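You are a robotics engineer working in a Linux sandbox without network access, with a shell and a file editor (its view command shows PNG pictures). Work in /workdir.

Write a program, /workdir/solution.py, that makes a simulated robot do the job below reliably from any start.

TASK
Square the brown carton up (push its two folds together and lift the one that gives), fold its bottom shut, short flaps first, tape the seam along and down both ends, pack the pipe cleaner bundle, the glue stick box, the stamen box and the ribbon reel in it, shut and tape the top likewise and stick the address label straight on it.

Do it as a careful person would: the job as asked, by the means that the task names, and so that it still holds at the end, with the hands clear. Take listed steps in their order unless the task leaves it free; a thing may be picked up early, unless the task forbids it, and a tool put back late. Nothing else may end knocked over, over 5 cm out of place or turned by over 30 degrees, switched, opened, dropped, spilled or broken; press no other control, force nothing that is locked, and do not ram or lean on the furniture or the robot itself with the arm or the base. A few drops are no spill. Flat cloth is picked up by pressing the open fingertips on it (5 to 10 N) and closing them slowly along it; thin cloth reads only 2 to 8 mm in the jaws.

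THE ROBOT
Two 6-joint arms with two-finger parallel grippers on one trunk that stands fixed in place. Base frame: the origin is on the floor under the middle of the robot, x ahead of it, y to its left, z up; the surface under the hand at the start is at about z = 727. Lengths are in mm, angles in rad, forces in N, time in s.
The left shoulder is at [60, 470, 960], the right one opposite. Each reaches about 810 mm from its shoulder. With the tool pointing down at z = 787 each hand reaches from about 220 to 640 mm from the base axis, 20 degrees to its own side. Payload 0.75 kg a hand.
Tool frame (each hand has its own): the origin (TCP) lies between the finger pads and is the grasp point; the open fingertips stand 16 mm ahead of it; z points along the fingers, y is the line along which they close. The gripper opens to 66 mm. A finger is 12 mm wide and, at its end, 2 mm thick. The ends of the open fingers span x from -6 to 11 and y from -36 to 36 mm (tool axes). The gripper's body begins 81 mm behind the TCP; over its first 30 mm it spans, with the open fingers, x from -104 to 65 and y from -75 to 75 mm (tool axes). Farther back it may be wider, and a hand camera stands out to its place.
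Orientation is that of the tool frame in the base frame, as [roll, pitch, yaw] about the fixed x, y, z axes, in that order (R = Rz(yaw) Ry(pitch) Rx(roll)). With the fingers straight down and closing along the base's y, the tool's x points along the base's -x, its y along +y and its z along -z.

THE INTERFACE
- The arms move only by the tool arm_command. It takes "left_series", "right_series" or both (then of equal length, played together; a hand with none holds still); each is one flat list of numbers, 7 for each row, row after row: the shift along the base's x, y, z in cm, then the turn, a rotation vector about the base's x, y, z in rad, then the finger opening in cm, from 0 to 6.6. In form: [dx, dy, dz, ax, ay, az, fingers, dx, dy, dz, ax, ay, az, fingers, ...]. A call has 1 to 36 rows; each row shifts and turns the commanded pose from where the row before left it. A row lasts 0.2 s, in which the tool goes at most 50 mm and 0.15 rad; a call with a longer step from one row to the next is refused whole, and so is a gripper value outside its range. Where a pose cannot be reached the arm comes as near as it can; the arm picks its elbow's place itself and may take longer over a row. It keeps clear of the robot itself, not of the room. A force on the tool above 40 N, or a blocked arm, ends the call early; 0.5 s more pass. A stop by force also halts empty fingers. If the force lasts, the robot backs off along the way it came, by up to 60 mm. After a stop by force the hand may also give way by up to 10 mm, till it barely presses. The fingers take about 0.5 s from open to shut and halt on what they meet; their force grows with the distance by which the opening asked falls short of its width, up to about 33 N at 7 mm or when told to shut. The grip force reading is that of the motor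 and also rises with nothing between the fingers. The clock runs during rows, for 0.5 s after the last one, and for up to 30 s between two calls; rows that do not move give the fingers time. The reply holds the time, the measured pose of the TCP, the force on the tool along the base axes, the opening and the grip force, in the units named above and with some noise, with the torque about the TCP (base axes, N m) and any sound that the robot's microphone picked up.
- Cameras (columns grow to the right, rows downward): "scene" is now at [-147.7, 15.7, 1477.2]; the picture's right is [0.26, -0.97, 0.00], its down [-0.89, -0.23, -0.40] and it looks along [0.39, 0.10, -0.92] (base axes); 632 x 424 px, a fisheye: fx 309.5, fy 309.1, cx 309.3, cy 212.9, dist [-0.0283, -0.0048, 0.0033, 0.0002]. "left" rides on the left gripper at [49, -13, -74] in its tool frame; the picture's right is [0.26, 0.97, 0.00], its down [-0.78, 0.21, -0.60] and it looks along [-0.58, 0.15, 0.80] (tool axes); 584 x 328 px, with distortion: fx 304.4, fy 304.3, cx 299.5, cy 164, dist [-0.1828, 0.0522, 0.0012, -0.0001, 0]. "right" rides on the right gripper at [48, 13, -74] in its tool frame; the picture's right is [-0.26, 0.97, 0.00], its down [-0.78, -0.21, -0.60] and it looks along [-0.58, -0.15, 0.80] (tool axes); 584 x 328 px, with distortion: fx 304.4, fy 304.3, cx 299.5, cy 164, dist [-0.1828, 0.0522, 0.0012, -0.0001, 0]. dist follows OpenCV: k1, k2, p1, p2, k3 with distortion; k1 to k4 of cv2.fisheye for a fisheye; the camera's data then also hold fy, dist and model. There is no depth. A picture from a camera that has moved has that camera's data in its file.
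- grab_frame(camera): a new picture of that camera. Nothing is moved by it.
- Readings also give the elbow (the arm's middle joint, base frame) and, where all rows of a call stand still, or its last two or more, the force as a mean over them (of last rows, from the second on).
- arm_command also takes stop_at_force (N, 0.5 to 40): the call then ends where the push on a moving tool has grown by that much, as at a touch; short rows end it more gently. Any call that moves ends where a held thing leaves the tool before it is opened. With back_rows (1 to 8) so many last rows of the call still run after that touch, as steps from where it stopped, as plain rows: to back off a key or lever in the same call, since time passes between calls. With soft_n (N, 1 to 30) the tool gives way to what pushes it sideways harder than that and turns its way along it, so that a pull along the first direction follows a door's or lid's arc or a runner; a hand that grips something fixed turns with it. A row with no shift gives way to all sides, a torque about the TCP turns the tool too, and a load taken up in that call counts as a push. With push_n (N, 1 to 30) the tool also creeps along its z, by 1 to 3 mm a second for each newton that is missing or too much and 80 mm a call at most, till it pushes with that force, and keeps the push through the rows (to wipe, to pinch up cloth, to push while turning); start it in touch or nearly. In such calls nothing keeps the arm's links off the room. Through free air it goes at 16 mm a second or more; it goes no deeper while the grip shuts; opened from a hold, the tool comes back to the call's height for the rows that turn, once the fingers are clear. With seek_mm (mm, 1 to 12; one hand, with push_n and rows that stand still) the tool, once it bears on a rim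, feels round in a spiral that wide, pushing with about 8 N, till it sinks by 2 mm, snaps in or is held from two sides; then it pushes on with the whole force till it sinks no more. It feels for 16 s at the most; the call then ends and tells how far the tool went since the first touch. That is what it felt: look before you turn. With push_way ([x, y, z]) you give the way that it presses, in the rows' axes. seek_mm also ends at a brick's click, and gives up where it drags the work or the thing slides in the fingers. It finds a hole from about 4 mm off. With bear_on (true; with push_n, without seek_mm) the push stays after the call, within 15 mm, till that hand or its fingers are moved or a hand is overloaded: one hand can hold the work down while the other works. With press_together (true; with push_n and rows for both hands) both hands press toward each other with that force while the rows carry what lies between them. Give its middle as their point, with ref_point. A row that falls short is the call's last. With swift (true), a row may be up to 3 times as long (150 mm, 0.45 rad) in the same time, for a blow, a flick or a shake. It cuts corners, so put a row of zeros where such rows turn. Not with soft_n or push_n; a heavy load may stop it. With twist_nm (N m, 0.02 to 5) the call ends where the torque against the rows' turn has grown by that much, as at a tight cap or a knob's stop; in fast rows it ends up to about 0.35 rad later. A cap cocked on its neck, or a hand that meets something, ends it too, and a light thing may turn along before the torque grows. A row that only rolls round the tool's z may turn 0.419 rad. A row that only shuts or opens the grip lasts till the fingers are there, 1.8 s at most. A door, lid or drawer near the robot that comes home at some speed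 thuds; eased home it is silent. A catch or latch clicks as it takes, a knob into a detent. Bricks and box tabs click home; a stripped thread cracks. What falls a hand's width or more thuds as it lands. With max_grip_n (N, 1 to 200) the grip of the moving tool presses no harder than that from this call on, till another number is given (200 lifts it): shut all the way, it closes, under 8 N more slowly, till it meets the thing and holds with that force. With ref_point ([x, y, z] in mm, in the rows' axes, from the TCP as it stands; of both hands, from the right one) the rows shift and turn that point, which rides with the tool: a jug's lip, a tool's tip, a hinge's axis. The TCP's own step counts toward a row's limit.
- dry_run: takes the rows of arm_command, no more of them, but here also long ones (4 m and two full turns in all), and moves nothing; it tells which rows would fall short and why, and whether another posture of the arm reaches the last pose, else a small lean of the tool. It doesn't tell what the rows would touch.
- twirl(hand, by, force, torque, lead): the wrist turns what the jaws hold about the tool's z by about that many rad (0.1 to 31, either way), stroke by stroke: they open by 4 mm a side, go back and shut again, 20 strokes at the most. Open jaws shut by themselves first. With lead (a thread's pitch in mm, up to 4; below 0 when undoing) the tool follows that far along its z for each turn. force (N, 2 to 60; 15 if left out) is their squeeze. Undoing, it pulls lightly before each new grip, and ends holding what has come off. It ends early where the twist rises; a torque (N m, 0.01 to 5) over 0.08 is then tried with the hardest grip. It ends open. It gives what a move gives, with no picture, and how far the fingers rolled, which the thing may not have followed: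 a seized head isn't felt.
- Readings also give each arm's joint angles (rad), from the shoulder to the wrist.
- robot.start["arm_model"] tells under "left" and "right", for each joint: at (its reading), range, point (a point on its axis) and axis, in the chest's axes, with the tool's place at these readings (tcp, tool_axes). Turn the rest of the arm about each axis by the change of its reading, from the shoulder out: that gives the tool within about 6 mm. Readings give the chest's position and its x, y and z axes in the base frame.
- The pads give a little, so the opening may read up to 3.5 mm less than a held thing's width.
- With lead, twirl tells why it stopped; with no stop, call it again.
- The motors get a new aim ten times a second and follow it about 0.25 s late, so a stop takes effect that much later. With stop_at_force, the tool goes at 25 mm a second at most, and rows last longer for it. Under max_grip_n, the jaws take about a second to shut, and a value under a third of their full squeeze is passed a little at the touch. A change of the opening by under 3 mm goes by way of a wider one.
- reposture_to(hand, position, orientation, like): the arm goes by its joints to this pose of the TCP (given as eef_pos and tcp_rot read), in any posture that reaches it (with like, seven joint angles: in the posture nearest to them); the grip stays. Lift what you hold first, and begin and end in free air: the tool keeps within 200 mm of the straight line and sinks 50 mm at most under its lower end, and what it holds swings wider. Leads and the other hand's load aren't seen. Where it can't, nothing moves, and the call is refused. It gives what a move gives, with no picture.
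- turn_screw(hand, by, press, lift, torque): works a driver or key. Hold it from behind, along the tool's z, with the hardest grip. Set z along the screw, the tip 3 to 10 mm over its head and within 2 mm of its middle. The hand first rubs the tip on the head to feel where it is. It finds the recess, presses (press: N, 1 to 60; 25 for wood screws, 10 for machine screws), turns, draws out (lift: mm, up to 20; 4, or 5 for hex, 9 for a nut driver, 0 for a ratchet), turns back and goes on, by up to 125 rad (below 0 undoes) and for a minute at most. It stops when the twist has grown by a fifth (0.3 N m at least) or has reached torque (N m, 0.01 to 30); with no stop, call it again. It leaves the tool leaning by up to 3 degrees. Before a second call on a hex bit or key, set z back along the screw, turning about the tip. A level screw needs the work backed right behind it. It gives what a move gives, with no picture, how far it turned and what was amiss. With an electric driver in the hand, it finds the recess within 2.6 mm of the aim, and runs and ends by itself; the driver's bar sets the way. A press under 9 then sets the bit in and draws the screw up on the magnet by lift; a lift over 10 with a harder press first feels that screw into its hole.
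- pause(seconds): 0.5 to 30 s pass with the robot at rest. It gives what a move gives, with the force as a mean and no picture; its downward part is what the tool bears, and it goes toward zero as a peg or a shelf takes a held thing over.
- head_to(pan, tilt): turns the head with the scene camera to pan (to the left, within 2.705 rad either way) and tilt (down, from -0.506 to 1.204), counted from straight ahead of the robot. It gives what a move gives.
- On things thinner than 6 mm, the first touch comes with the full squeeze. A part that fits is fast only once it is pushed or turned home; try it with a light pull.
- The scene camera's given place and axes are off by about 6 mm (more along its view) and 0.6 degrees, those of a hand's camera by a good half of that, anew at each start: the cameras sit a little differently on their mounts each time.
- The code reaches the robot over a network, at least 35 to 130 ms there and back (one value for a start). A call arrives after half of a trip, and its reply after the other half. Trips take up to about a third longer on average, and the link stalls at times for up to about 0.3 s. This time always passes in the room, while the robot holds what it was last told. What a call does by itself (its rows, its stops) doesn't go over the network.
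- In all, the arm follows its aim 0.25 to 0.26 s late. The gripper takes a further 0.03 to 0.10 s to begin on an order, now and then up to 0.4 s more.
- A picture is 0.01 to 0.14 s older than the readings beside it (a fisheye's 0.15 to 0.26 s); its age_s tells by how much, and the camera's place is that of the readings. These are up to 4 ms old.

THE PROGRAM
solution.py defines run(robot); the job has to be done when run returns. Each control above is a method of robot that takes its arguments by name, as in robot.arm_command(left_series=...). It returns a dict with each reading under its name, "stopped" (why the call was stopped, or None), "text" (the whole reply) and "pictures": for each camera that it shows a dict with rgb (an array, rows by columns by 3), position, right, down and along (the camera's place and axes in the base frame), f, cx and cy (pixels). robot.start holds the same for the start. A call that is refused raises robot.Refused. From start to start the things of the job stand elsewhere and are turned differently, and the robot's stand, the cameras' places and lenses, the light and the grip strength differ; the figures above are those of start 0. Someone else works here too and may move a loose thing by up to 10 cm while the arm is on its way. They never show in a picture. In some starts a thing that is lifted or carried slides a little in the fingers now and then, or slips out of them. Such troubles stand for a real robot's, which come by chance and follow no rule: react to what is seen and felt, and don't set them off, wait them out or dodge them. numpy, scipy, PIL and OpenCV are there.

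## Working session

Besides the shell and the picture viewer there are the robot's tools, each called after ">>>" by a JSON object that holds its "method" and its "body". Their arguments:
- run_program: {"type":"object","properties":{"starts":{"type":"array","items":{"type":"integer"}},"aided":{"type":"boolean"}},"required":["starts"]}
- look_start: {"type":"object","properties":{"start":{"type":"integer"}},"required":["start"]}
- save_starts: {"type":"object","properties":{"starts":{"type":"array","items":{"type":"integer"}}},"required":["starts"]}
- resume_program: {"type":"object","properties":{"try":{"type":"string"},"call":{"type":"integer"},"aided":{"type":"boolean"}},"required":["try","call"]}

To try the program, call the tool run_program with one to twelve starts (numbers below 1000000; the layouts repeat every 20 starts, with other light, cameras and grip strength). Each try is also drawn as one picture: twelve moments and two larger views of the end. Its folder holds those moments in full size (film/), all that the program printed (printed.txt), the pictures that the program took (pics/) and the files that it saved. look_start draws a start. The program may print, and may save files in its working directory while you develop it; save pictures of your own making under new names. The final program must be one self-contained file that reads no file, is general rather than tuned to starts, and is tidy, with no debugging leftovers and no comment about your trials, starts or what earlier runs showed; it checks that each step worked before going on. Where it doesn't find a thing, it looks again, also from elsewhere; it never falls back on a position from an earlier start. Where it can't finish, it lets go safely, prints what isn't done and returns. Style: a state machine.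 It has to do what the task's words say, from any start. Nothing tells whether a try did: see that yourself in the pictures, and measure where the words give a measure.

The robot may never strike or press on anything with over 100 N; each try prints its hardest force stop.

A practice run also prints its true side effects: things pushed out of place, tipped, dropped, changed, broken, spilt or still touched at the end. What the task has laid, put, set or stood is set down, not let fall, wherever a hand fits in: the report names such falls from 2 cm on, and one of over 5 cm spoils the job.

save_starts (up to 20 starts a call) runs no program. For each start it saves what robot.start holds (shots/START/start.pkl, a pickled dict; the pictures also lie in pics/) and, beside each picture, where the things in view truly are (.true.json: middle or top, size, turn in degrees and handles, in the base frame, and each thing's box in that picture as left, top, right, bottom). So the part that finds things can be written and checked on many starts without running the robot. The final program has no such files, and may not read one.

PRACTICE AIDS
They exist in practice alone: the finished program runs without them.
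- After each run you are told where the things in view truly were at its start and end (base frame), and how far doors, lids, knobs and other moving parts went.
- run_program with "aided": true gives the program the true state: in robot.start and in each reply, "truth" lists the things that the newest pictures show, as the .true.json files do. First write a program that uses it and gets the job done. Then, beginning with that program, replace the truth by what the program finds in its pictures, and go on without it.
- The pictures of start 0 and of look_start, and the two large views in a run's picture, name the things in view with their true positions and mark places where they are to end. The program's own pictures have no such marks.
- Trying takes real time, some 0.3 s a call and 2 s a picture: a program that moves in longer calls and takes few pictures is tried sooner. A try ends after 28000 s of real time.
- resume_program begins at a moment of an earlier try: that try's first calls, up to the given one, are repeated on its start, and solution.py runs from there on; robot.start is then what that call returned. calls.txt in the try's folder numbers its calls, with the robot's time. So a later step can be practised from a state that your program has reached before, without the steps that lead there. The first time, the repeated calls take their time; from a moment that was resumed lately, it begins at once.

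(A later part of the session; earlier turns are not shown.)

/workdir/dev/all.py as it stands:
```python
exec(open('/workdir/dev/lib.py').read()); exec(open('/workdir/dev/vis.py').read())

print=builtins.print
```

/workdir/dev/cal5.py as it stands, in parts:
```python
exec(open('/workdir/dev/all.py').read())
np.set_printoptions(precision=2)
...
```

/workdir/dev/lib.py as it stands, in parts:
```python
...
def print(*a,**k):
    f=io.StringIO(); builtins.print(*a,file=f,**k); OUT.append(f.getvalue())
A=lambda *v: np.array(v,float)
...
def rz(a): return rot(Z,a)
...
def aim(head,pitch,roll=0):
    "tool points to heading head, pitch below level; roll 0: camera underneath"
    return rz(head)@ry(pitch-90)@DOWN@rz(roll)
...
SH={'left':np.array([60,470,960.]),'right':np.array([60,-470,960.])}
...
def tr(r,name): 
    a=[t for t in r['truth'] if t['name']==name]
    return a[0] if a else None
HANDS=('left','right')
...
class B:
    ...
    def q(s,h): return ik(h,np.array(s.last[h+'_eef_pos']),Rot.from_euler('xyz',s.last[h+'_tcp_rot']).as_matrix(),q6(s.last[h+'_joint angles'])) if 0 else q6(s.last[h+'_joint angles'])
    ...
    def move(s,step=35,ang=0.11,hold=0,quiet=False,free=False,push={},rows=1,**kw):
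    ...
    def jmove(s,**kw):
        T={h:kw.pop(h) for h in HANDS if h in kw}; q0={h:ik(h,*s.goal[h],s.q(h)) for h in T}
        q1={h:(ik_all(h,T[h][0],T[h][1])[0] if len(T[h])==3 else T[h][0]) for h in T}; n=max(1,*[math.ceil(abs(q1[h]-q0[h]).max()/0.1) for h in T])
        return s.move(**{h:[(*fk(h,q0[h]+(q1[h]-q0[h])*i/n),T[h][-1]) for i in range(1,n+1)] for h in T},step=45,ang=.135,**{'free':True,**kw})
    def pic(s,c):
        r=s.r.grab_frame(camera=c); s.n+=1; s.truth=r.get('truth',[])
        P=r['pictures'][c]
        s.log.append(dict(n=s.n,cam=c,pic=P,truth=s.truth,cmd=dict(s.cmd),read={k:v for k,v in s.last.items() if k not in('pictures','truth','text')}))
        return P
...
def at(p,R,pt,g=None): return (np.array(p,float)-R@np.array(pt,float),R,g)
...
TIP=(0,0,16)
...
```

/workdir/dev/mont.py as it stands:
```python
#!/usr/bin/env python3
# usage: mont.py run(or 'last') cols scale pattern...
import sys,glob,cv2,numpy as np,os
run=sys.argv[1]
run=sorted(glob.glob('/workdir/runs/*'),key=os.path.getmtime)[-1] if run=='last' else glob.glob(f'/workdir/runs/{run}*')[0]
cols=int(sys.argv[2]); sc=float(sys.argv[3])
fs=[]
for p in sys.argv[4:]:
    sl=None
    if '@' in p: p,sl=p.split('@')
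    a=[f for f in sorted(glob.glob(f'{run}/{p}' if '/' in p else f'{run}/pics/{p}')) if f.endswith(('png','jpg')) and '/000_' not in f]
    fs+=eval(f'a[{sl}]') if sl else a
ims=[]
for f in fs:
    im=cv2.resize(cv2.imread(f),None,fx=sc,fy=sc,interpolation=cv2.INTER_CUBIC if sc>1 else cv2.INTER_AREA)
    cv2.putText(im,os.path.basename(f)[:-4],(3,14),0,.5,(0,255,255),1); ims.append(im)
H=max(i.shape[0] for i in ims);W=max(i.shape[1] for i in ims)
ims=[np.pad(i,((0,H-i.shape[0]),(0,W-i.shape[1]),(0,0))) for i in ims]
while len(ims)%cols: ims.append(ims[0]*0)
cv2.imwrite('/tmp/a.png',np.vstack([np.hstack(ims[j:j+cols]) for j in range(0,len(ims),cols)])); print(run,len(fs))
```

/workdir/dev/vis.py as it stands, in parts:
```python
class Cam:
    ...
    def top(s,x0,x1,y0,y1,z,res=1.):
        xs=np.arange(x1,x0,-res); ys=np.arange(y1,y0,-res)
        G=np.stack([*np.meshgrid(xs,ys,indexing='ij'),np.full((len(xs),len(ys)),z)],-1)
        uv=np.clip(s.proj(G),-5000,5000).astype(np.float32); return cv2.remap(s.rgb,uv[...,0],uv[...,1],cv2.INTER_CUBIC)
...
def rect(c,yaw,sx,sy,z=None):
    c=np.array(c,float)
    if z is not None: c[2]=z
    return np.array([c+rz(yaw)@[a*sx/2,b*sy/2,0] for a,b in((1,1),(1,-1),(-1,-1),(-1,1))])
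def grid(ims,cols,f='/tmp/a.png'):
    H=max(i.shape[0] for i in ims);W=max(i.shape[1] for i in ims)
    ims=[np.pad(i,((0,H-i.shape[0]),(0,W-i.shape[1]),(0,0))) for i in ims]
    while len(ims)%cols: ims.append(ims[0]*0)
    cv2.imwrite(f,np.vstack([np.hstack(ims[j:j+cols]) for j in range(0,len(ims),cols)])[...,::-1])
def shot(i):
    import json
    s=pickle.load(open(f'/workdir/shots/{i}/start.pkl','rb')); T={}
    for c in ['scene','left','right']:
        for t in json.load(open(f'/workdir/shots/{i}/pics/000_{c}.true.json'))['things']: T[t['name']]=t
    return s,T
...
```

>>> {"method": "resume_program", "body": {"try": "030_start16", "call": 105, "aided": true}}

```text
start 16: the program ran to its end; ended at 297 s after 30 calls; force stops 3, the hardest at 44 N; side effects: none; picture: runs/031_start16/film.png
truly, at the start (base frame, mm): brown carton middle [433.0, -105.0, 729.0], turned -90.0 degrees; pipe cleaner bundle middle [383.0, 82.0, 737.0], turned 0.0 degrees; brown carton inside top [388.0, -105.0, 805.0], turned -90.0 degrees; glue stick box middle [363.0, 155.0, 734.0], turned -2.0 degrees; stamen box middle [376.0, 247.0, 739.0], turned -163.0 degrees; ribbon reel middle [488.0, 140.0, 737.0], turned 92.0 degrees; address label middle [556.0, 145.0, 800.0], turned -90.0 degrees; brown carton front bottom flap middle [344.0, -105.0, 729.0], turned to 0.0 degrees (shut 90.0, open 0.0); brown carton back bottom flap middle [344.0, -255.0, 738.0], turned to 0.0 degrees (shut 90.0, open 0.0); brown carton left bottom flap middle [348.0, -75.0, 735.0], turned to 0.0 degrees (shut 90.0, open 0.0); brown carton back wall middle [433.0, -255.0, 738.0], turned to 178.0 degrees (shut 90.0, open 0.0); brown carton left wall middle [433.0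, -75.0, 735.0], turned to 2.0 degrees (shut 90.0, open 0.0); brown carton front top flap middle [522.0, -105.0, 729.0], turned to 0.0 degrees (shut 90.0, open 0.0); brown carton back top flap middle [522.0, -255.0, 738.0], turned to 0.0 degrees (shut 90.0, open 0.0); brown carton left top flap middle [518.0, -75.0, 735.0], turned to 0.0 degrees (shut 90.0, open 0.0); label feeder middle [594.0, 145.0, 762.0], turned -90.0 degrees
truly, at the end (base frame, mm): brown carton middle [429.0, -128.0, 779.0], turned -63.0 degrees; pipe cleaner bundle middle [386.0, 109.0, 743.0], turned 1.0 degrees; glue stick box middle [361.0, 177.0, 734.0], turned 5.0 degrees; stamen box middle [376.0, 247.0, 739.0], turned -163.0 degrees; ribbon reel middle [488.0, 140.0, 737.0], turned 92.0 degrees; address label middle [556.0, 145.0, 800.0], turned -90.0 degrees; brown carton left top flap middle [310.0, -64.0, 864.0], turned to -5.5 degrees (shut 90.0, open 0.0); brown carton front top flap middle [438.0, -123.0, 867.0], turned to -15.2 degrees (shut 90.0, open 0.0); brown carton back top flap middle [292.0, -198.0, 868.0], turned to -1.2 degrees (shut 90.0, open 0.0); brown carton right top flap middle [410.0, -257.0, 864.0], turned to 0.8 degrees (shut 90.0, open 0.0); brown carton left wall middle [312.0, -68.0, 779.0], turned to 89.9 degrees (shut 90.0, open 0.0); brown carton right wall middle [410.0, -258.0, 779.0], turned to 89.9 degrees (shut 90.0, open 0.0); brown carton back wall middle [293.0, -198.0, 779.0], turned to 90.1 degrees (shut 90.0, open 0.0); brown carton left bottom flap middle [330.0, -102.0, 733.0], turned to 89.8 degrees (shut 90.0, open 0.0); brown carton right bottom flap middle [392.0, -224.0, 733.0], turned to 89.8 degrees (shut 90.0, open 0.0); brown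 carton back bottom flap middle [327.0, -180.0, 729.0], turned to 90.1 degrees (shut 90.0, open 0.0)
truly, parts that move: brown carton front bottom flap turns from 90 (shut) to 0 (open) degrees: 0 at the start, 0 to 90.3 on the way, 90.1 at the end; brown carton back bottom flap turns from 90 (shut) to 0 (open) degrees: 0 at the start, 0 to 90.3 on the way, 90.1 at the end; brown carton left bottom flap turns from 90 (shut) to 0 (open) degrees: 0 at the start, 0 to 90 on the way, 89.8 at the end; brown carton back wall turns from 90 (shut) to 0 (open) degrees: 178 at the start, 90 to 178 on the way, 90.1 at the end; brown carton left wall turns from 90 (shut) to 0 (open) degrees: 2 at the start, 2 to 89.9 on the way, 89.9 at the end; brown carton front top flap turns from 90 (shut) to 0 (open) degrees: 0 at the start, -35.3 to 2.5 on the way, -15.2 at the end; brown carton back top flap turns from 90 (shut) to 0 (open) degrees: 0 at the start, -12.1 to 0.9 on the way, -1.2 at the end; brown carton left top flap turns from 90 (shut) to 0 (open) degrees: 0 at the start, -15.3 to 0 on the way, -5.5 at the end
```

```bash
cd /workdir; dev/pr | sed 's/ .bf=90//g'; python3 dev/mont.py last 2 0.9 '*.png@-2:'
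```

```text
    roller [ 612.8 -532.1  803.7] slip [ 6.3 -3.9 -1.9] [ 6.2 -1.6 10.3] tilt 6
#4 238s r [ 415.4 -536.6  747.2] e [0.8 0.2 0.2] [-0.1 -0.2  0.9] F [-2  1  1] w 21.6
    roller [ 610.1 -534.1  754.9] slip [ 4.2 -2.7  1.7] [ 3.7 -1.6  4.9] tilt 2
{'name': 'blue tape gun', 'centre': [467.0, -512.0, 754.0], 'size': [307.0, 125.0, 58.0], 'yaw': 10.0, 'tilt': 0, 'foot_top_z': [725.0, 783.0], 'handles': [[378.0, -544.0, 754.0]]}
     C[325.0, -154.0, 853.0] yaw -86.0 tilt 90 bw=90.1 lw=89.9 rw=89.9
#13 260s l [387.1 -23.4 851.7] e [2.1 1.7 1.2] [-0.3  0.1  0. ] F [2 5 1] w 65.9
#13 260s r [ 381.3 -272.7  850.2] e [-3.7  2.2 -0.2] [ 0.6 -0.4  0.9] F [-1 -4  1] w 65.9
     C[323.0, -151.0, 853.0] yaw -87.0 tilt 90 bw=90.1 lw=89.9 rw=89.9
     C[323.0, -150.0, 897.0] yaw -88.0 tilt 91 bw=90.1 lw=89.9 rw=89.9
#15 266s l [376.6 -24.1 888.5] e [-0.4  2.1 -9.5] [ 0.5  0.2 -0. ] F [ 2  4 -6] w 66.1
#15 266s r [ 377.9 -273.9  899.2] e [ 0.9 -0.1  1.2] [ 0.5 -0.2 -0. ] F [ 2 -7 -2] w 65.9
     C[388.0, -152.0, 956.0] yaw -90.0 tilt 177 bw=90.1 lw=89.9 rw=89.9
#16 270s l [375.1 -28.2 910.1] e [-9.9 -3.  -1.4] [ 0.3 -0.1 -1.4] F [-6 11  1] w 66.1
#16 270s r [ 389.3 -280.1  911.8] e [ 4.3 -5.2  0.3] [ 0.1  0.  -1.1] F [-1 -8  1] w 65.9
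     C[444.0, -156.0, 894.0] yaw -91.0 tilt 87 bw=90.1 lw=89.9 rw=89.9
   TEXT ['stopped in row 4 (left hand): the force on the tool passed its limit at 42 N (the readings are from after the stop); the commanded pose is now the measured one']
#18 274s l [383.8 -29.1 819.5] e [-1.2 -3.9 26.1] [-1.6  1.3 -0.4] F [0 1 5] w 65.7
#18 274s r [ 391.8 -281.4  795.8] e [ 6.8 -6.5  2.3] [ 0.2  1.5 -2.2] F [ 1  1 -2] w 65.5
     C[450.0, -157.0, 784.0] yaw -92.0 tilt 90 bw=90.2 lw=89.8 rw=89.8
     C[449.0, -159.0, 779.0] yaw -93.0 tilt 90 bw=90.2 lw=89.8 rw=89.8
#24 287s l [ 284.4 -112.3  892.9] e [6.4 1.6 5.9] [-0.4  0.   0.7] F [ 9 -5  4] w 0.0
#24 287s r [ 495.8 -188.1  893.8] e [ 3.8 -2.   6.8] [ 0.  -1.  -0.5] F [-11  -3  10] w 0.0
     C[453.0, -119.0, 779.0] yaw -64.0 tilt 90 btf=-12 bw=90.2 ftf=-20 ltf=-13 rtf=-10 rw=89.8
#25 288s l [ 286.6 -115.5  893.6] e [29.9 -1.6 37.8] [-3.5 -0.2  4.7] F [ 5  4 28] w 0.0
#25 288s r [ 516.8 -181.2  882.5] e [ 3.6  5.  26.7] [ 1.7 -1.1 -0.9] F [-18  -7  30] w 0.0
     C[456.0, -114.0, 779.0] yaw -60.0 tilt 90 btf=-12 bw=90.1 ftf=-35 ltf=-15 rtf=-11 rw=89.8
   TEXT ['stopped in row 3 (right hand): the force on the tool passed its limit at 40 N (the readings are from after the stop); the commanded pose is now the measured one']
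#26 290s l [ 290.4 -117.8  895.2] e [35.  -4.  58.5] [-4.7 -0.1  5.6] F [ 0 -1  3] w 0.0
#26 290s r [ 520.5 -176.3  888.8] e [ 5.9  9.9 52.1] [ 2.7 -2.1 -1.2] F [0 1 6] w 0.0
     C[459.0, -109.0, 779.0] yaw -58.0 tilt 90 btf=-10 bw=90.1 ftf=-30 ltf=-14 rtf=-10 rw=89.9
   TEXT ['stopped in row 9 (right hand): the force on the tool passed its limit at 44 N (the readings are from after the stop); the commanded pose is now the measured one']
#27 292s l [ 294.9 -119.3  898.2] e [36.2 -5.5 75.5] [-6.4 -0.2  5.7] F [ 1 -3  3] w 0.0
#27 292s r [ 518.7 -176.8  886.1] e [ 7.4  9.4 63.4] [ 3.9 -2.2 -1.3] F [-2  0  6] w 0.0
     C[459.0, -109.0, 779.0] yaw -58.0 tilt 90 btf=-7 bw=90.1 ftf=-30 ltf=-12 rtf=-10 rw=89.9
     C[429.0, -128.0, 779.0] yaw -63.0 tilt 90 btf=-1 bw=90.1 ftf=-15 ltf=-6 lw=89.9 rtf=1 rw=89.9
/workdir/runs/031_start16 2
```

View /tmp/a.png

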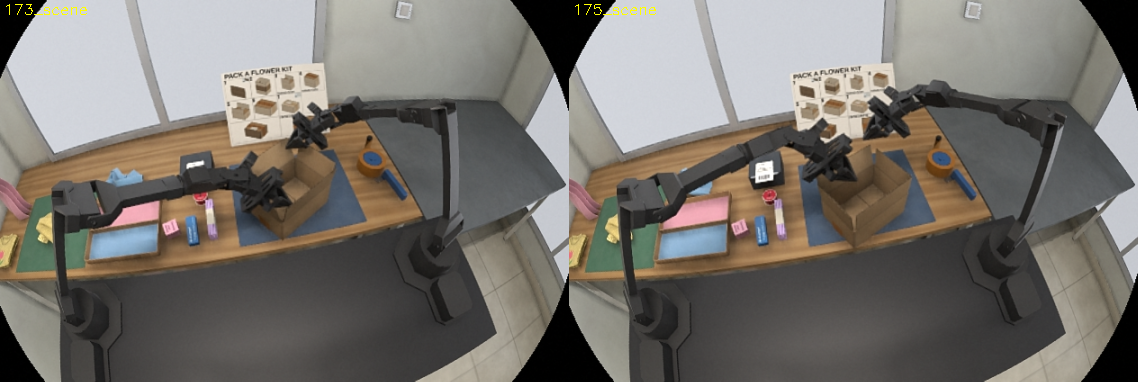

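```bash
cd /workdir && cp dev/e2.py dev/ok_turn.py
cat > /tmp/t.py <<'E'
exec(open('/workdir/dev/all.py').read())
ims=[]
for i in range(20):
    s,T=shot(i); c=Cam(s['pictures']['scene']); res=3.2
    im=np.ascontiguousarray(c.top(130,730,-580,380,727,res))
    uv=lambda p:(int((380-p[1])/res),int((730-p[0])/res))
    for h in HANDS: cv2.circle(im,uv(SH[h]),int(585/res),(255,255,255),1)
    cv2.polylines(im,[np.array([uv(p) for p in rect([370,-150,0],0,157,217)])],True,(0,255,0),1)
    cv2.putText(im,str(i),(3,14),0,.5,(255,255,0),1); ims.append(im)
grid(ims,4)
E
python3 /tmp/t.py
```

```text
(no output)
```

View /tmp/a.png

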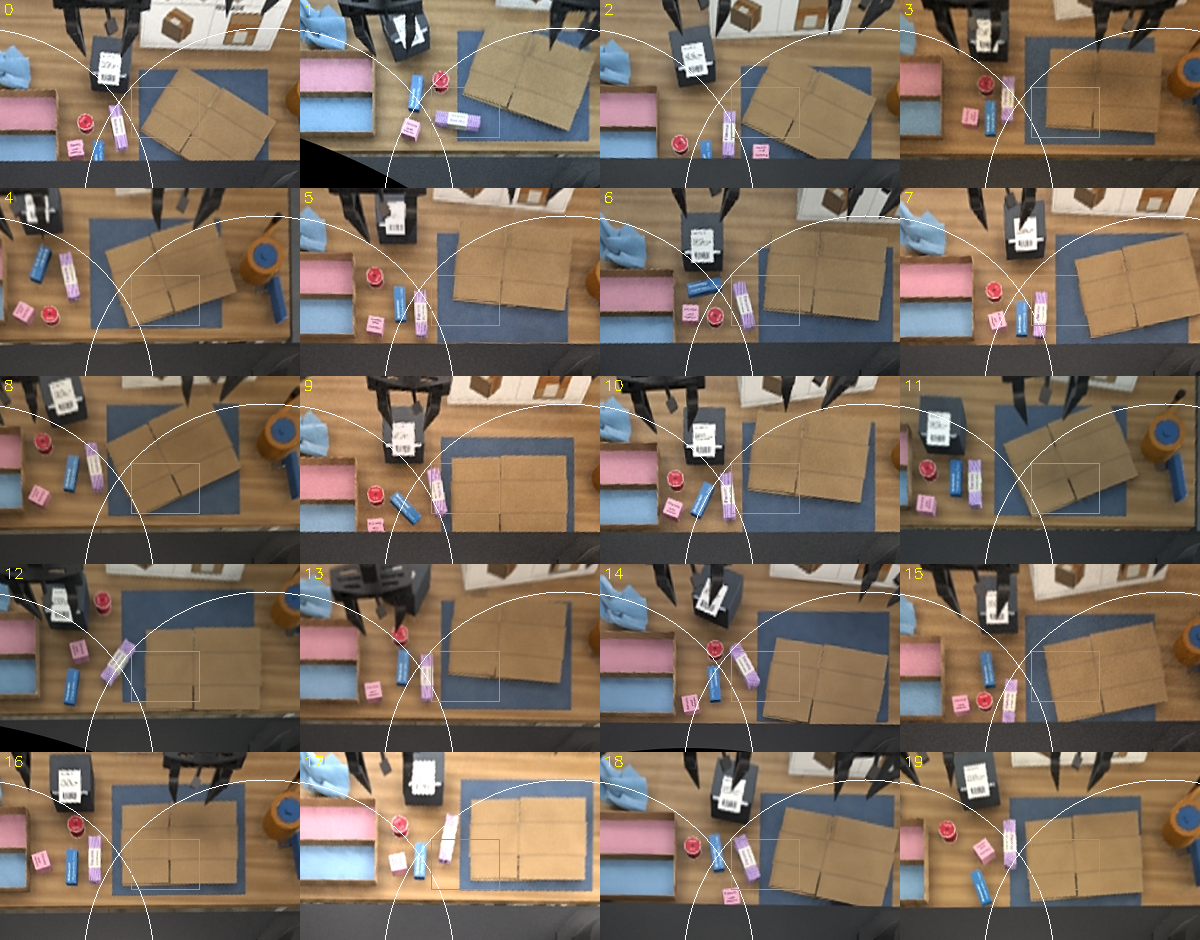

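```bash
cd /workdir
cat > dev/e2.py <<'E'
def main(b):
    def lab():
        t=tr(b.last,'address label'); print('    label',t and {k:v for k,v in t.items() if k in('centre','yaw','tilt','foot_top_z')})
    R=aim(0,14,-90); p=lambda x,z,g:at(A(x,145,z),R,TIP,g)
    b.move(left=(b.goal['left'][0]+A(-60,150,20),None,30),quiet=True)
    b.jmove(left=p(480,850,30),quiet=True); b.move(left=p(495,803,30),free=True,quiet=True); b.pic('left')
    b.move(left=p(523,800,30),step=6); b.pic('left')
    b.move(left=p(523,800,0),hold=4); lab()
    for x,z in((510,801),(480,803),(440,806),(420,900)):
        b.move(left=p(x,z,0),step=6 if z<850 else 20); lab()
    b.pic('left'); b.pic('scene')
    c=A(383,-154,905.8); M=rz(43); RL=M@aim(-90,16,-90); q=lambda y,z,g:at(c+M@A(-38,y,z),RL,TIP,g)
    RR=M@aim(60,50,0); r=lambda y,z,x=-38,g=0:at(c+M@A(x,y,z),RR,TIP,g)
    b.move(left=p(400,990,0),right=(b.goal['right'][0]+Z*150,None,66),quiet=True)
    b.jmove(left=q(40,60,0),right=r(-50,60,g=66),quiet=True); lab(); b.pic('right')
    for y,z in((42,25),(42,12),(42,4)):
        b.move(left=q(y,z,0),step=5); lab()
    b.pic('right')
    b.move(right=r(-15,25),quiet=True); b.move(right=r(-15,4),step=5,push={'right':-6*Z},hold=2); lab()
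    b.move(left=q(42,9,10),hold=3); lab()
    b.move(left=q(80,9,10),step=5); lab(); b.pic('scene')
    b.move(left=q(150,60,66),right=r(-50,60,g=66),push={'right':0*Z}); lab(); b.pic('right'); b.pic('scene')
E
dev/mk 030 -v; sed -n 105,113p runs/031*/calls.txt
```

```text
left [  51.   49.  101. -118.   62. -111.]
left [  51.   49.  101. -118.   62. -111.]
left [  53.   46.  103. -117.   63. -110.]
left [  57.   45.  108. -115.   66. -108.]
left [  62.   43.  113. -111.   69. -106.]
left [  65.   26.  118. -103.   66. -119.]
104 218.4 s arm_command
105 223.8 s arm_command
106 223.8 s grab_frame
105 223.8 s arm_command
106 224.7 s arm_command
107 232.1 s arm_command
108 235.3 s arm_command
109 237.6 s arm_command
110 239.2 s arm_command
111 240.6 s arm_command
112 242.2 s arm_command
113 250.0 s arm_commandTraceback (most recent call last):
  File "/workdir/dev/mock.py", line 24, in <module>
    G['main'](B(Mock(*a))); print('mock ok')
    ~~~~~~~~~^^^^^^^^^^^^^
  File "<string>", line 200, in main
  File "<string>", line 106, in move
  File "<string>", line 74, in ik
RuntimeError: right out of reach [ 506.5 -261.6 1304.2]
```

```bash
cd /workdir && sed -i "s/right=(b.goal\['right'\]\[0\]+Z\*150,None,66)/right=(A(412,-537,1020),None,66)/" dev/e2.py && dev/mk 030 | head -1; rm -f /tmp/a.png
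```

```text
mock ok
```

>>> {"method": "resume_program", "body": {"try": "031_start16", "call": 111, "aided": true}}

```text
start 16: the program ran to its end; ended at 290 s after 30 calls; force stops 0; side effects: none; picture: runs/032_start16/film.png
truly, at the start (base frame, mm): brown carton middle [433.0, -105.0, 729.0], turned -90.0 degrees; pipe cleaner bundle middle [383.0, 82.0, 737.0], turned 0.0 degrees; brown carton inside top [388.0, -105.0, 805.0], turned -90.0 degrees; glue stick box middle [363.0, 155.0, 734.0], turned -2.0 degrees; stamen box middle [376.0, 247.0, 739.0], turned -163.0 degrees; ribbon reel middle [488.0, 140.0, 737.0], turned 92.0 degrees; address label middle [556.0, 145.0, 800.0], turned -90.0 degrees; brown carton front bottom flap middle [344.0, -105.0, 729.0], turned to 0.0 degrees (shut 90.0, open 0.0); brown carton back bottom flap middle [344.0, -255.0, 738.0], turned to 0.0 degrees (shut 90.0, open 0.0); brown carton left bottom flap middle [348.0, -75.0, 735.0], turned to 0.0 degrees (shut 90.0, open 0.0); brown carton back wall middle [433.0, -255.0, 738.0], turned to 178.0 degrees (shut 90.0, open 0.0); brown carton left wall middle [433.0, -75.0, 735.0], turned to 2.0 degrees (shut 90.0, open 0.0); brown carton front top flap middle [522.0, -105.0, 729.0], turned to 0.0 degrees (shut 90.0, open 0.0); brown carton back top flap middle [522.0, -255.0, 738.0], turned to 0.0 degrees (shut 90.0, open 0.0); brown carton left top flap middle [518.0, -75.0, 735.0], turned to 0.0 degrees (shut 90.0, open 0.0); label feeder middle [594.0, 145.0, 762.0], turned -90.0 degrees
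truly, at the end (base frame, mm): brown carton middle [306.0, -183.0, 853.0], turned -55.0 degrees; pipe cleaner bundle middle [383.0, 83.0, 737.0], turned 0.0 degrees; brown carton inside top [369.0, -139.0, 898.0], turned -55.0 degrees; glue stick box middle [363.0, 155.0, 734.0], turned -2.0 degrees; stamen box middle [376.0, 247.0, 739.0], turned -163.0 degrees; ribbon reel middle [488.0, 140.0, 737.0], turned 92.0 degrees; address label middle [328.0, -175.0, 906.0], turned -145.0 degrees; brown carton right bottom flap middle [408.0, -195.0, 900.0], turned to 89.9 degrees (shut 90.0, open 0.0); brown carton left bottom flap middle [329.0, -83.0, 900.0], turned to 89.9 degrees (shut 90.0, open 0.0); brown carton front bottom flap middle [337.0, -161.0, 904.0], turned to 90.2 degrees (shut 90.0, open 0.0); brown carton right wall middle [431.0, -226.0, 853.0], turned to 89.9 degrees (shut 90.0, open 0.0); brown carton left wall middle [307.0, -52.0, 853.0], turned to 89.9 degrees (shut 90.0, open 0.0); brown carton back bottom flap middle [400.0, -116.0, 904.0], turned to 90.2 degrees (shut 90.0, open 0.0); brown carton back wall middle [431.0, -94.0, 853.0], turned to 90.1 degrees (shut 90.0, open 0.0); brown carton left top flap middle [307.0, -52.0, 769.0], turned to 0.0 degrees (shut 90.0, open 0.0); brown carton front top flap middle [307.0, -183.0, 765.0], turned to 0.8 degrees (shut 90.0, open 0.0)
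truly, parts that move: brown carton front bottom flap turns from 90 (shut) to 0 (open) degrees: 0 at the start, 0 to 90.2 on the way, 90.2 at the end; brown carton back bottom flap turns from 90 (shut) to 0 (open) degrees: 0 at the start, 0 to 90.3 on the way, 90.2 at the end; brown carton left bottom flap turns from 90 (shut) to 0 (open) degrees: 0 at the start, 0 to 90 on the way, 89.9 at the end; brown carton back wall turns from 90 (shut) to 0 (open) degrees: 178 at the start, 90.1 to 178 on the way, 90.1 at the end; brown carton left wall turns from 90 (shut) to 0 (open) degrees: 2 at the start, 2 to 89.9 on the way, 89.9 at the end; brown carton front top flap turns from 90 (shut) to 0 (open) degrees: 0 at the start, -1.5 to 1.8 on the way, 0.8 at the end; brown carton back top flap turns from 90 (shut) to 0 (open) degrees: 0 at the start, -0.1 to 1.5 on the way, 1.5 at the end; brown carton left top flap turns from 90 (shut) to 0 (open) degrees: 0 at the start, 0 to 0 on the way, 0 at the end
```

```bash
cd /workdir; dev/pr; python3 dev/mont.py last 3 0.7 '*.png@-9:'
```

```text
#6 258s l [507.9 144.3 804.4] e [ 0.4 -0.7  0.6] [-0.1 -0.  -0.1] F [-3  2  3] w 29.7
#8 260s l [509.  143.1 808.3] e [ 1.5 -1.9  4.4] [-0.  -0.6 -0.2] F [-8  4  8] w 0.0
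    label {'centre': [557.0, 145.0, 803.0], 'yaw': -90.0, 'tilt': 0, 'foot_top_z': [800.0, 807.0]}
#9 261s l [495.5 144.3 805.3] e [ 1.1 -0.7  0.5] [ 0.1 -0.2 -0.2] F [ 3 -2 -3] w 0.0
    label {'centre': [540.0, 145.0, 810.0], 'yaw': -90.0, 'tilt': 28, 'foot_top_z': [796.0, 824.0]}
#10 263s l [464.7 145.3 804.3] e [ 0.2  0.3 -2.6] [ 0.1  0.1 -0.1] F [ 1 -3 -5] w 0.0
    label {'centre': [512.0, 145.0, 800.0], 'yaw': -90.0, 'tilt': 7, 'foot_top_z': [795.0, 804.0]}
#11 265s l [424.7 144.1 808.1] e [ 0.2 -0.9 -1.8] [ 0.1 -0.1 -0.1] F [ 2 -3 -3] w 0.0
    label {'centre': [470.0, 144.0, 791.0], 'yaw': -90.0, 'tilt': 22, 'foot_top_z': [775.0, 806.0]}
#12 266s l [405.1 144.8 902.1] e [ 0.6 -0.2 -1.8] [ 0.1  0.1 -0.7] F [ 1 -3 -4] w 0.0
    label {'centre': [450.0, 143.0, 887.0], 'yaw': -90.0, 'tilt': 20, 'foot_top_z': [872.0, 901.0]}
    label {'centre': [350.0, -175.0, 954.0], 'yaw': -137.0, 'tilt': 24, 'foot_top_z': [937.0, 971.0]}
#19 280s l [ 317.1 -137.9  935.8] e [1.  0.1 0.5] [-0.1  0.3  0.2] F [ 0 -1  0] w 0.0
    label {'centre': [349.0, -174.0, 921.0], 'yaw': -137.0, 'tilt': 21, 'foot_top_z': [906.0, 936.0]}
#20 281s l [ 315.5 -138.7  922. ] e [-0.5 -0.7 -0.2] [-0.   0.1 -0.3] F [ 0 -1  2] w 0.0
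    label {'centre': [348.0, -176.0, 914.0], 'yaw': -137.0, 'tilt': 10, 'foot_top_z': [906.0, 922.0]}
#21 282s l [ 316.1 -139.   919.4] e [ 0.  -1.   5.2] [-0.5 -0.2 -0.2] F [-1  0  4] w 0.0
    label {'centre': [349.0, -176.0, 912.0], 'yaw': -137.0, 'tilt': 5, 'foot_top_z': [906.0, 919.0]}
#24 285s r [ 368.4 -202.8  924.3] e [ 0.7 -1.9  2.2] [-0.1 -0.4  0.2] F [-3 -3 12] w 0.0
    label {'centre': [349.0, -176.0, 912.0], 'yaw': -137.0, 'tilt': 9, 'foot_top_z': [906.0, 919.0]}
#25 286s l [ 316.9 -139.4  924.1] e [ 0.8 -1.5  4.9] [-0.6 -0.2 -0.1] F [ 2 -4  1] w 9.5
    label {'centre': [349.0, -175.0, 912.0], 'yaw': -137.0, 'tilt': 10, 'foot_top_z': [906.0, 919.0]}
#26 288s l [ 293.7 -110.8  921.4] e [ 3.5 -0.7  2.2] [-0.5  0.1  0.4] F [ 1 -6 -1] w 9.7
    label {'centre': [349.0, -175.0, 910.0], 'yaw': -137.0, 'tilt': 9, 'foot_top_z': [906.0, 915.0]}
#28 290s l [243.  -60.7 967.7] e [ 0.6 -1.7 -2.5] [-0.1  0.1 -0.2] F [ 1 -4 -2] w 65.5
#28 290s r [ 392.3 -227.2  978.8] e [ 0.7 -0.7  0.7] [-0.2 -0.1  0.5] F [ 0  0 -3] w 65.9
    label {'centre': [328.0, -175.0, 906.0], 'yaw': -145.0, 'tilt': 0, 'foot_top_z': [906.0, 907.0]}
/workdir/runs/032_start16 9
```

View /tmp/a.png

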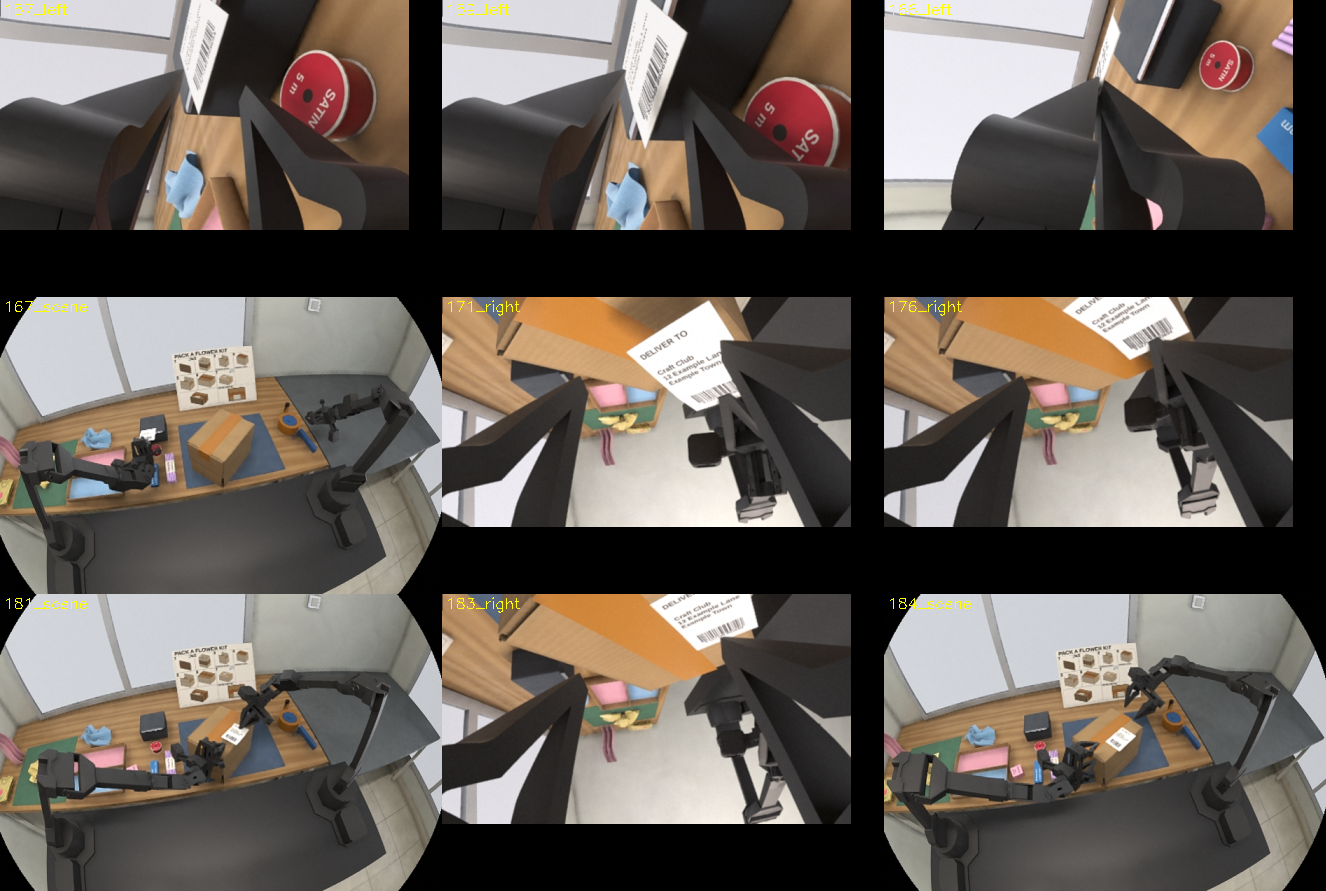

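```bash
cd /workdir && cp dev/e2.py dev/ok_label.py
cat dev/cal1.py; echo ------; cat dev/cal4.py; echo -----; cat dev/cal5.py; python3 -c "
import json;print(json.load(open('shots/16/pics/000_scene.json')));print(json.load(open('shots/3/pics/000_left.json')))"
```

```text
exec(open('/workdir/dev/all.py').read())
def model(g):
    x0,x1,y0,y1,hw,yl,yr=g; S=[]
    S+=[((x0,y0,727),(x0,y1,727),-X),((x1,y0,727),(x1,y1,727),X),((x0,y0,727),(x1,y0,727),-Y),((x0,y1,727),(x1,y1,727),Y)]
    return S
def pts(g,c):
    x0,x1,y0,y1,hw,yl,yr=g; S=model(g)
    for sg in(1,-1):
        x=433+sg*hw; far=sg*(x-c.p[0])>0
        if far: S+=[((x,-160,739.5),(x,-350,739.5),-sg*X)]
    if c.p[1]>yr: S+=[((315,yr,739.5),(375,yr,739.5),Y),((490,yr,739.5),(550,yr,739.5),Y)]
    if c.p[1]<yl: S+=[((315,yl,733),(375,yl,733),-Y),((490,yl,733),(550,yl,733),-Y)]
    P=[];T=[];O=[]
    for i,(a,b,o) in enumerate(S):
        n=40 if i<4 else 12; a=np.array(a);b=np.array(b); P+=[a+(b-a)*t for t in np.linspace(.03,.97,n)]; T+=[unit(b-a)]*n; O+=[o]*n
    return np.array(P),np.array(T),np.array(O)
import copy
def moved(c,x):
    d=copy.copy(c); d.p=c.p+x[:3]; d.R=Rot.from_rotvec(x[3:]/57.3).as_matrix()@c.R; return d
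out={}
for run in('007_start16','007_start36'):
    L=runlog(run)[:48]; g=A(281,631,-390,30,126,-2,-358); xs=[None]*48
    for it in range(3):
        obs=[]
        for k,e in enumerate(L):
            c=Cam(e['pic']); im=cv2.GaussianBlur(255*(c.rgb.astype(np.float32)/255)**1.0,(0,0),.8); F=im[...,0]-im[...,2]
            bad=(finger_mask(e['cam'],c,66) if e['cam']!='scene' else np.zeros(F.shape)).astype(np.float32)
            P,T,O=pts(g,c)
            if it==0:
                best=None
                Fm=np.tanh((F-5)/20)*(1-bad)
                for a in np.arange(-7,7.1,1):
                  for b in np.arange(-7,7.1,1):
                    for cc in np.arange(-8,8.1,2):
                        x=A(0,0,0,a,b,cc); d=moved(c,x); sc=(samp(Fm,d.proj(P+8*O)[None])-samp(Fm,d.proj(P-8*O)[None])).sum()
                        if best is None or sc>best[0]: best=(sc,x)
                xs[k]=best[1]
            x=xs[k]
            for w in((12,8,5,3) if it==0 else(4,3)):
                u,n,ok=seek(moved(c,x),F,bad,P,T,O,w,20)
                r=least_squares(lambda x:np.r_[((moved(c,x).proj(P)-u)*n).sum(1)[ok],x[:3]/30],x,loss='cauchy',f_scale=w/6); x=r.x
            xs[k]=x; J=r.jac; obs.append((c,u,n,ok,J.T@J))
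            pass
        def res(g): return np.concatenate([((moved(c,x).proj(pts(g,c)[0])-u)*n).sum(1)[ok] for x,(c,u,n,ok,_) in zip(xs,obs)])
        # Schur step
        Hs=np.zeros((7,7)); bs=np.zeros(7)
        for x,(c,u,n,ok,_) in zip(xs,obs):
            f=lambda v:((moved(c,v[:6]).proj(pts(v[6:],c)[0])-u)*n).sum(1)[ok]
            v=np.r_[x,g]; r=f(v); J=np.array([(f(v+e*1e-2)-r)/1e-2 for e in np.eye(13)]).T; W=1/(1+(r/.5)**2)
            H=J.T@(J*W[:,None])+1e-4*np.eye(13); b=J.T@(W*r); K=H[6:,:6]@np.linalg.inv(H[:6,:6]); Hs+=H[6:,6:]-K@H[:6,6:]; bs+=b[6:]-K@b[:6]
        pr=np.diag([3e3,3e3,3e3,3e3,0,0,0]); g=g-np.linalg.solve(Hs+pr,bs+pr@(g-A(278,628,-390,30,126,-3,-357))); print(g)
    out[run]=[(e['cam'],e['read'],{k:v for k,v in e['pic'].items() if k!='rgb'},x,o[4],e['cmd']) for e,x,o in zip(L,xs,obs)]
pickle.dump(out,open('/workdir/dev/cal1.pkl','wb'))
ims=[]
for k in (4,30,51,53):
    e=runlog(run)[k]; c=Cam(e['pic']); im=c.rgb.copy(); im[finger_mask(e['cam'],c,e['read'][e['cam']+'_grip_width']),0]=200; ims.append(im)
grid(ims,2)
------
exec(open('/workdir/dev/all.py').read())
D=pickle.load(open('/workdir/dev/cal1.pkl','rb'))
np.set_printoptions(precision=2)
rows=[];ys=[];k=0
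for run,L in D.items():
  for h in HANDS:
    prev=None
    for _,rd,pic,x,H,cmd in [e for e in L if e[0]==h]:
        q=q6(rd[h+'_joint angles']); qc=min(ik_all(h,*cmd[h]),key=lambda x:abs(x-q).max())
        ax,pt,el,w,R=chain(h,q); p=w+R[:,2]*L3
        J=np.r_[np.cross(ax,p-pt).T,ax.T]; Ji=np.linalg.inv(J)
        if prev is not None:
            Am=np.zeros((6,24+6+24)); Am[:,k*6:k*6+3]=Ji[:,:3]*1000; Am[:,k*6+3:k*6+6]=Ji[:,3:]@R*1000/57.3
            Am[:,24:30]=np.diag(np.clip((qc-prev)/.04,-1,1))
            G=np.array([ax@np.cross(v,-Z) for v in((el-SH[h])/L1,(w-el)/L2,R[:,2],R[:,0])]).T
            for j,cols in {1:[0,1,2],2:[1,2],3:[2,3],4:[2,3],5:[3]}.items():
                for c in cols: Am[j,30+4*j+c]=G[j,c]
            rows.append(Am); ys.append((q-qc)*1000)
        prev=qc
    k+=1
Am=np.vstack(rows);y=np.concatenate(ys); x=np.linalg.lstsq(Am,y,rcond=None)[0]
print(x[:24].reshape(4,6)); print(x[24:30]); print(x[30:].reshape(6,4)); print((y-Am@x).reshape(-1,6).std(0))
for i in range(10,20):
    s,_=shot(i); print(i,[np.degrees(Rot.from_matrix(Rot.from_euler('xyz',s[h+'_tcp_rot']).as_matrix().T@DOWN).as_rotvec()) for h in HANDS])
-----
exec(open('/workdir/dev/all.py').read())
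np.set_printoptions(precision=2)
L=runlog('008')
for hs in (['left'],['right'],HANDS):
  data={}
  for h in hs:
    Q=np.array([q6(e['read'][h+'_joint angles']) for e in L]); C=np.array([ik_all(h,*e['cmd'][h])[0] for e in L]); G=[]
    for q in Q:
        ax,pt,el,w,R=chain(h,q); G.append(np.array([ax@np.cross(v,-Z) for v in((el-SH[h])/L1,(w-el)/L2,R[:,2],R[:,0])]).T)
    data[h]=(Q,C,np.array(G))
  for j,cols in {0:[],1:[0,1,2],2:[1,2],3:[2,3],4:[2,3],5:[3]}.items():
    def res(v):
        o=[]
        for h,(Q,C,G) in data.items():
            g=G[1:,j][:,cols]@v[3:]; c=C[1:,j]*1000+g+v[2]; f=v[0]+v[1]*abs(g)
            o.append(np.clip(Q[:-1,j]*1000,c-f,c+f)-Q[1:,j]*1000)
        return np.r_[np.concatenate(o),v[1]]
    r=least_squares(res,np.r_[5,0,0,np.ones(len(cols))],loss='soft_l1'); print(hs,j,r.x,r.fun.std().round(2),np.median(abs(r.fun)).round(2))
{'position': [-122.0, -29.3, 1513.2], 'right': [-0.3249, -0.9457, 0.0], 'down': [-0.6029, 0.2071, -0.7705], 'along': [0.7287, -0.2503, -0.6375], 'f': 309.5, 'cx': 309.3, 'cy': 212.9, 'fy': 309.1, 'dist': [-0.0283, -0.0048, 0.0033, 0.0002], 'model': 'fisheye', 'age_s': 0.168}
{'position': [291.4, 83.3, 1080.1], 'right': [-0.2516, 0.9677, 0.0169], 'down': [0.7825, 0.1932, 0.5918], 'along': [0.5695, 0.1622, -0.8059], 'f': 304.4, 'cx': 299.5, 'cy': 164.0, 'fy': 304.3, 'dist': [-0.1828, 0.0522, 0.0012, -0.0001, 0], 'model': 'radial', 'age_s': 0.022}
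```

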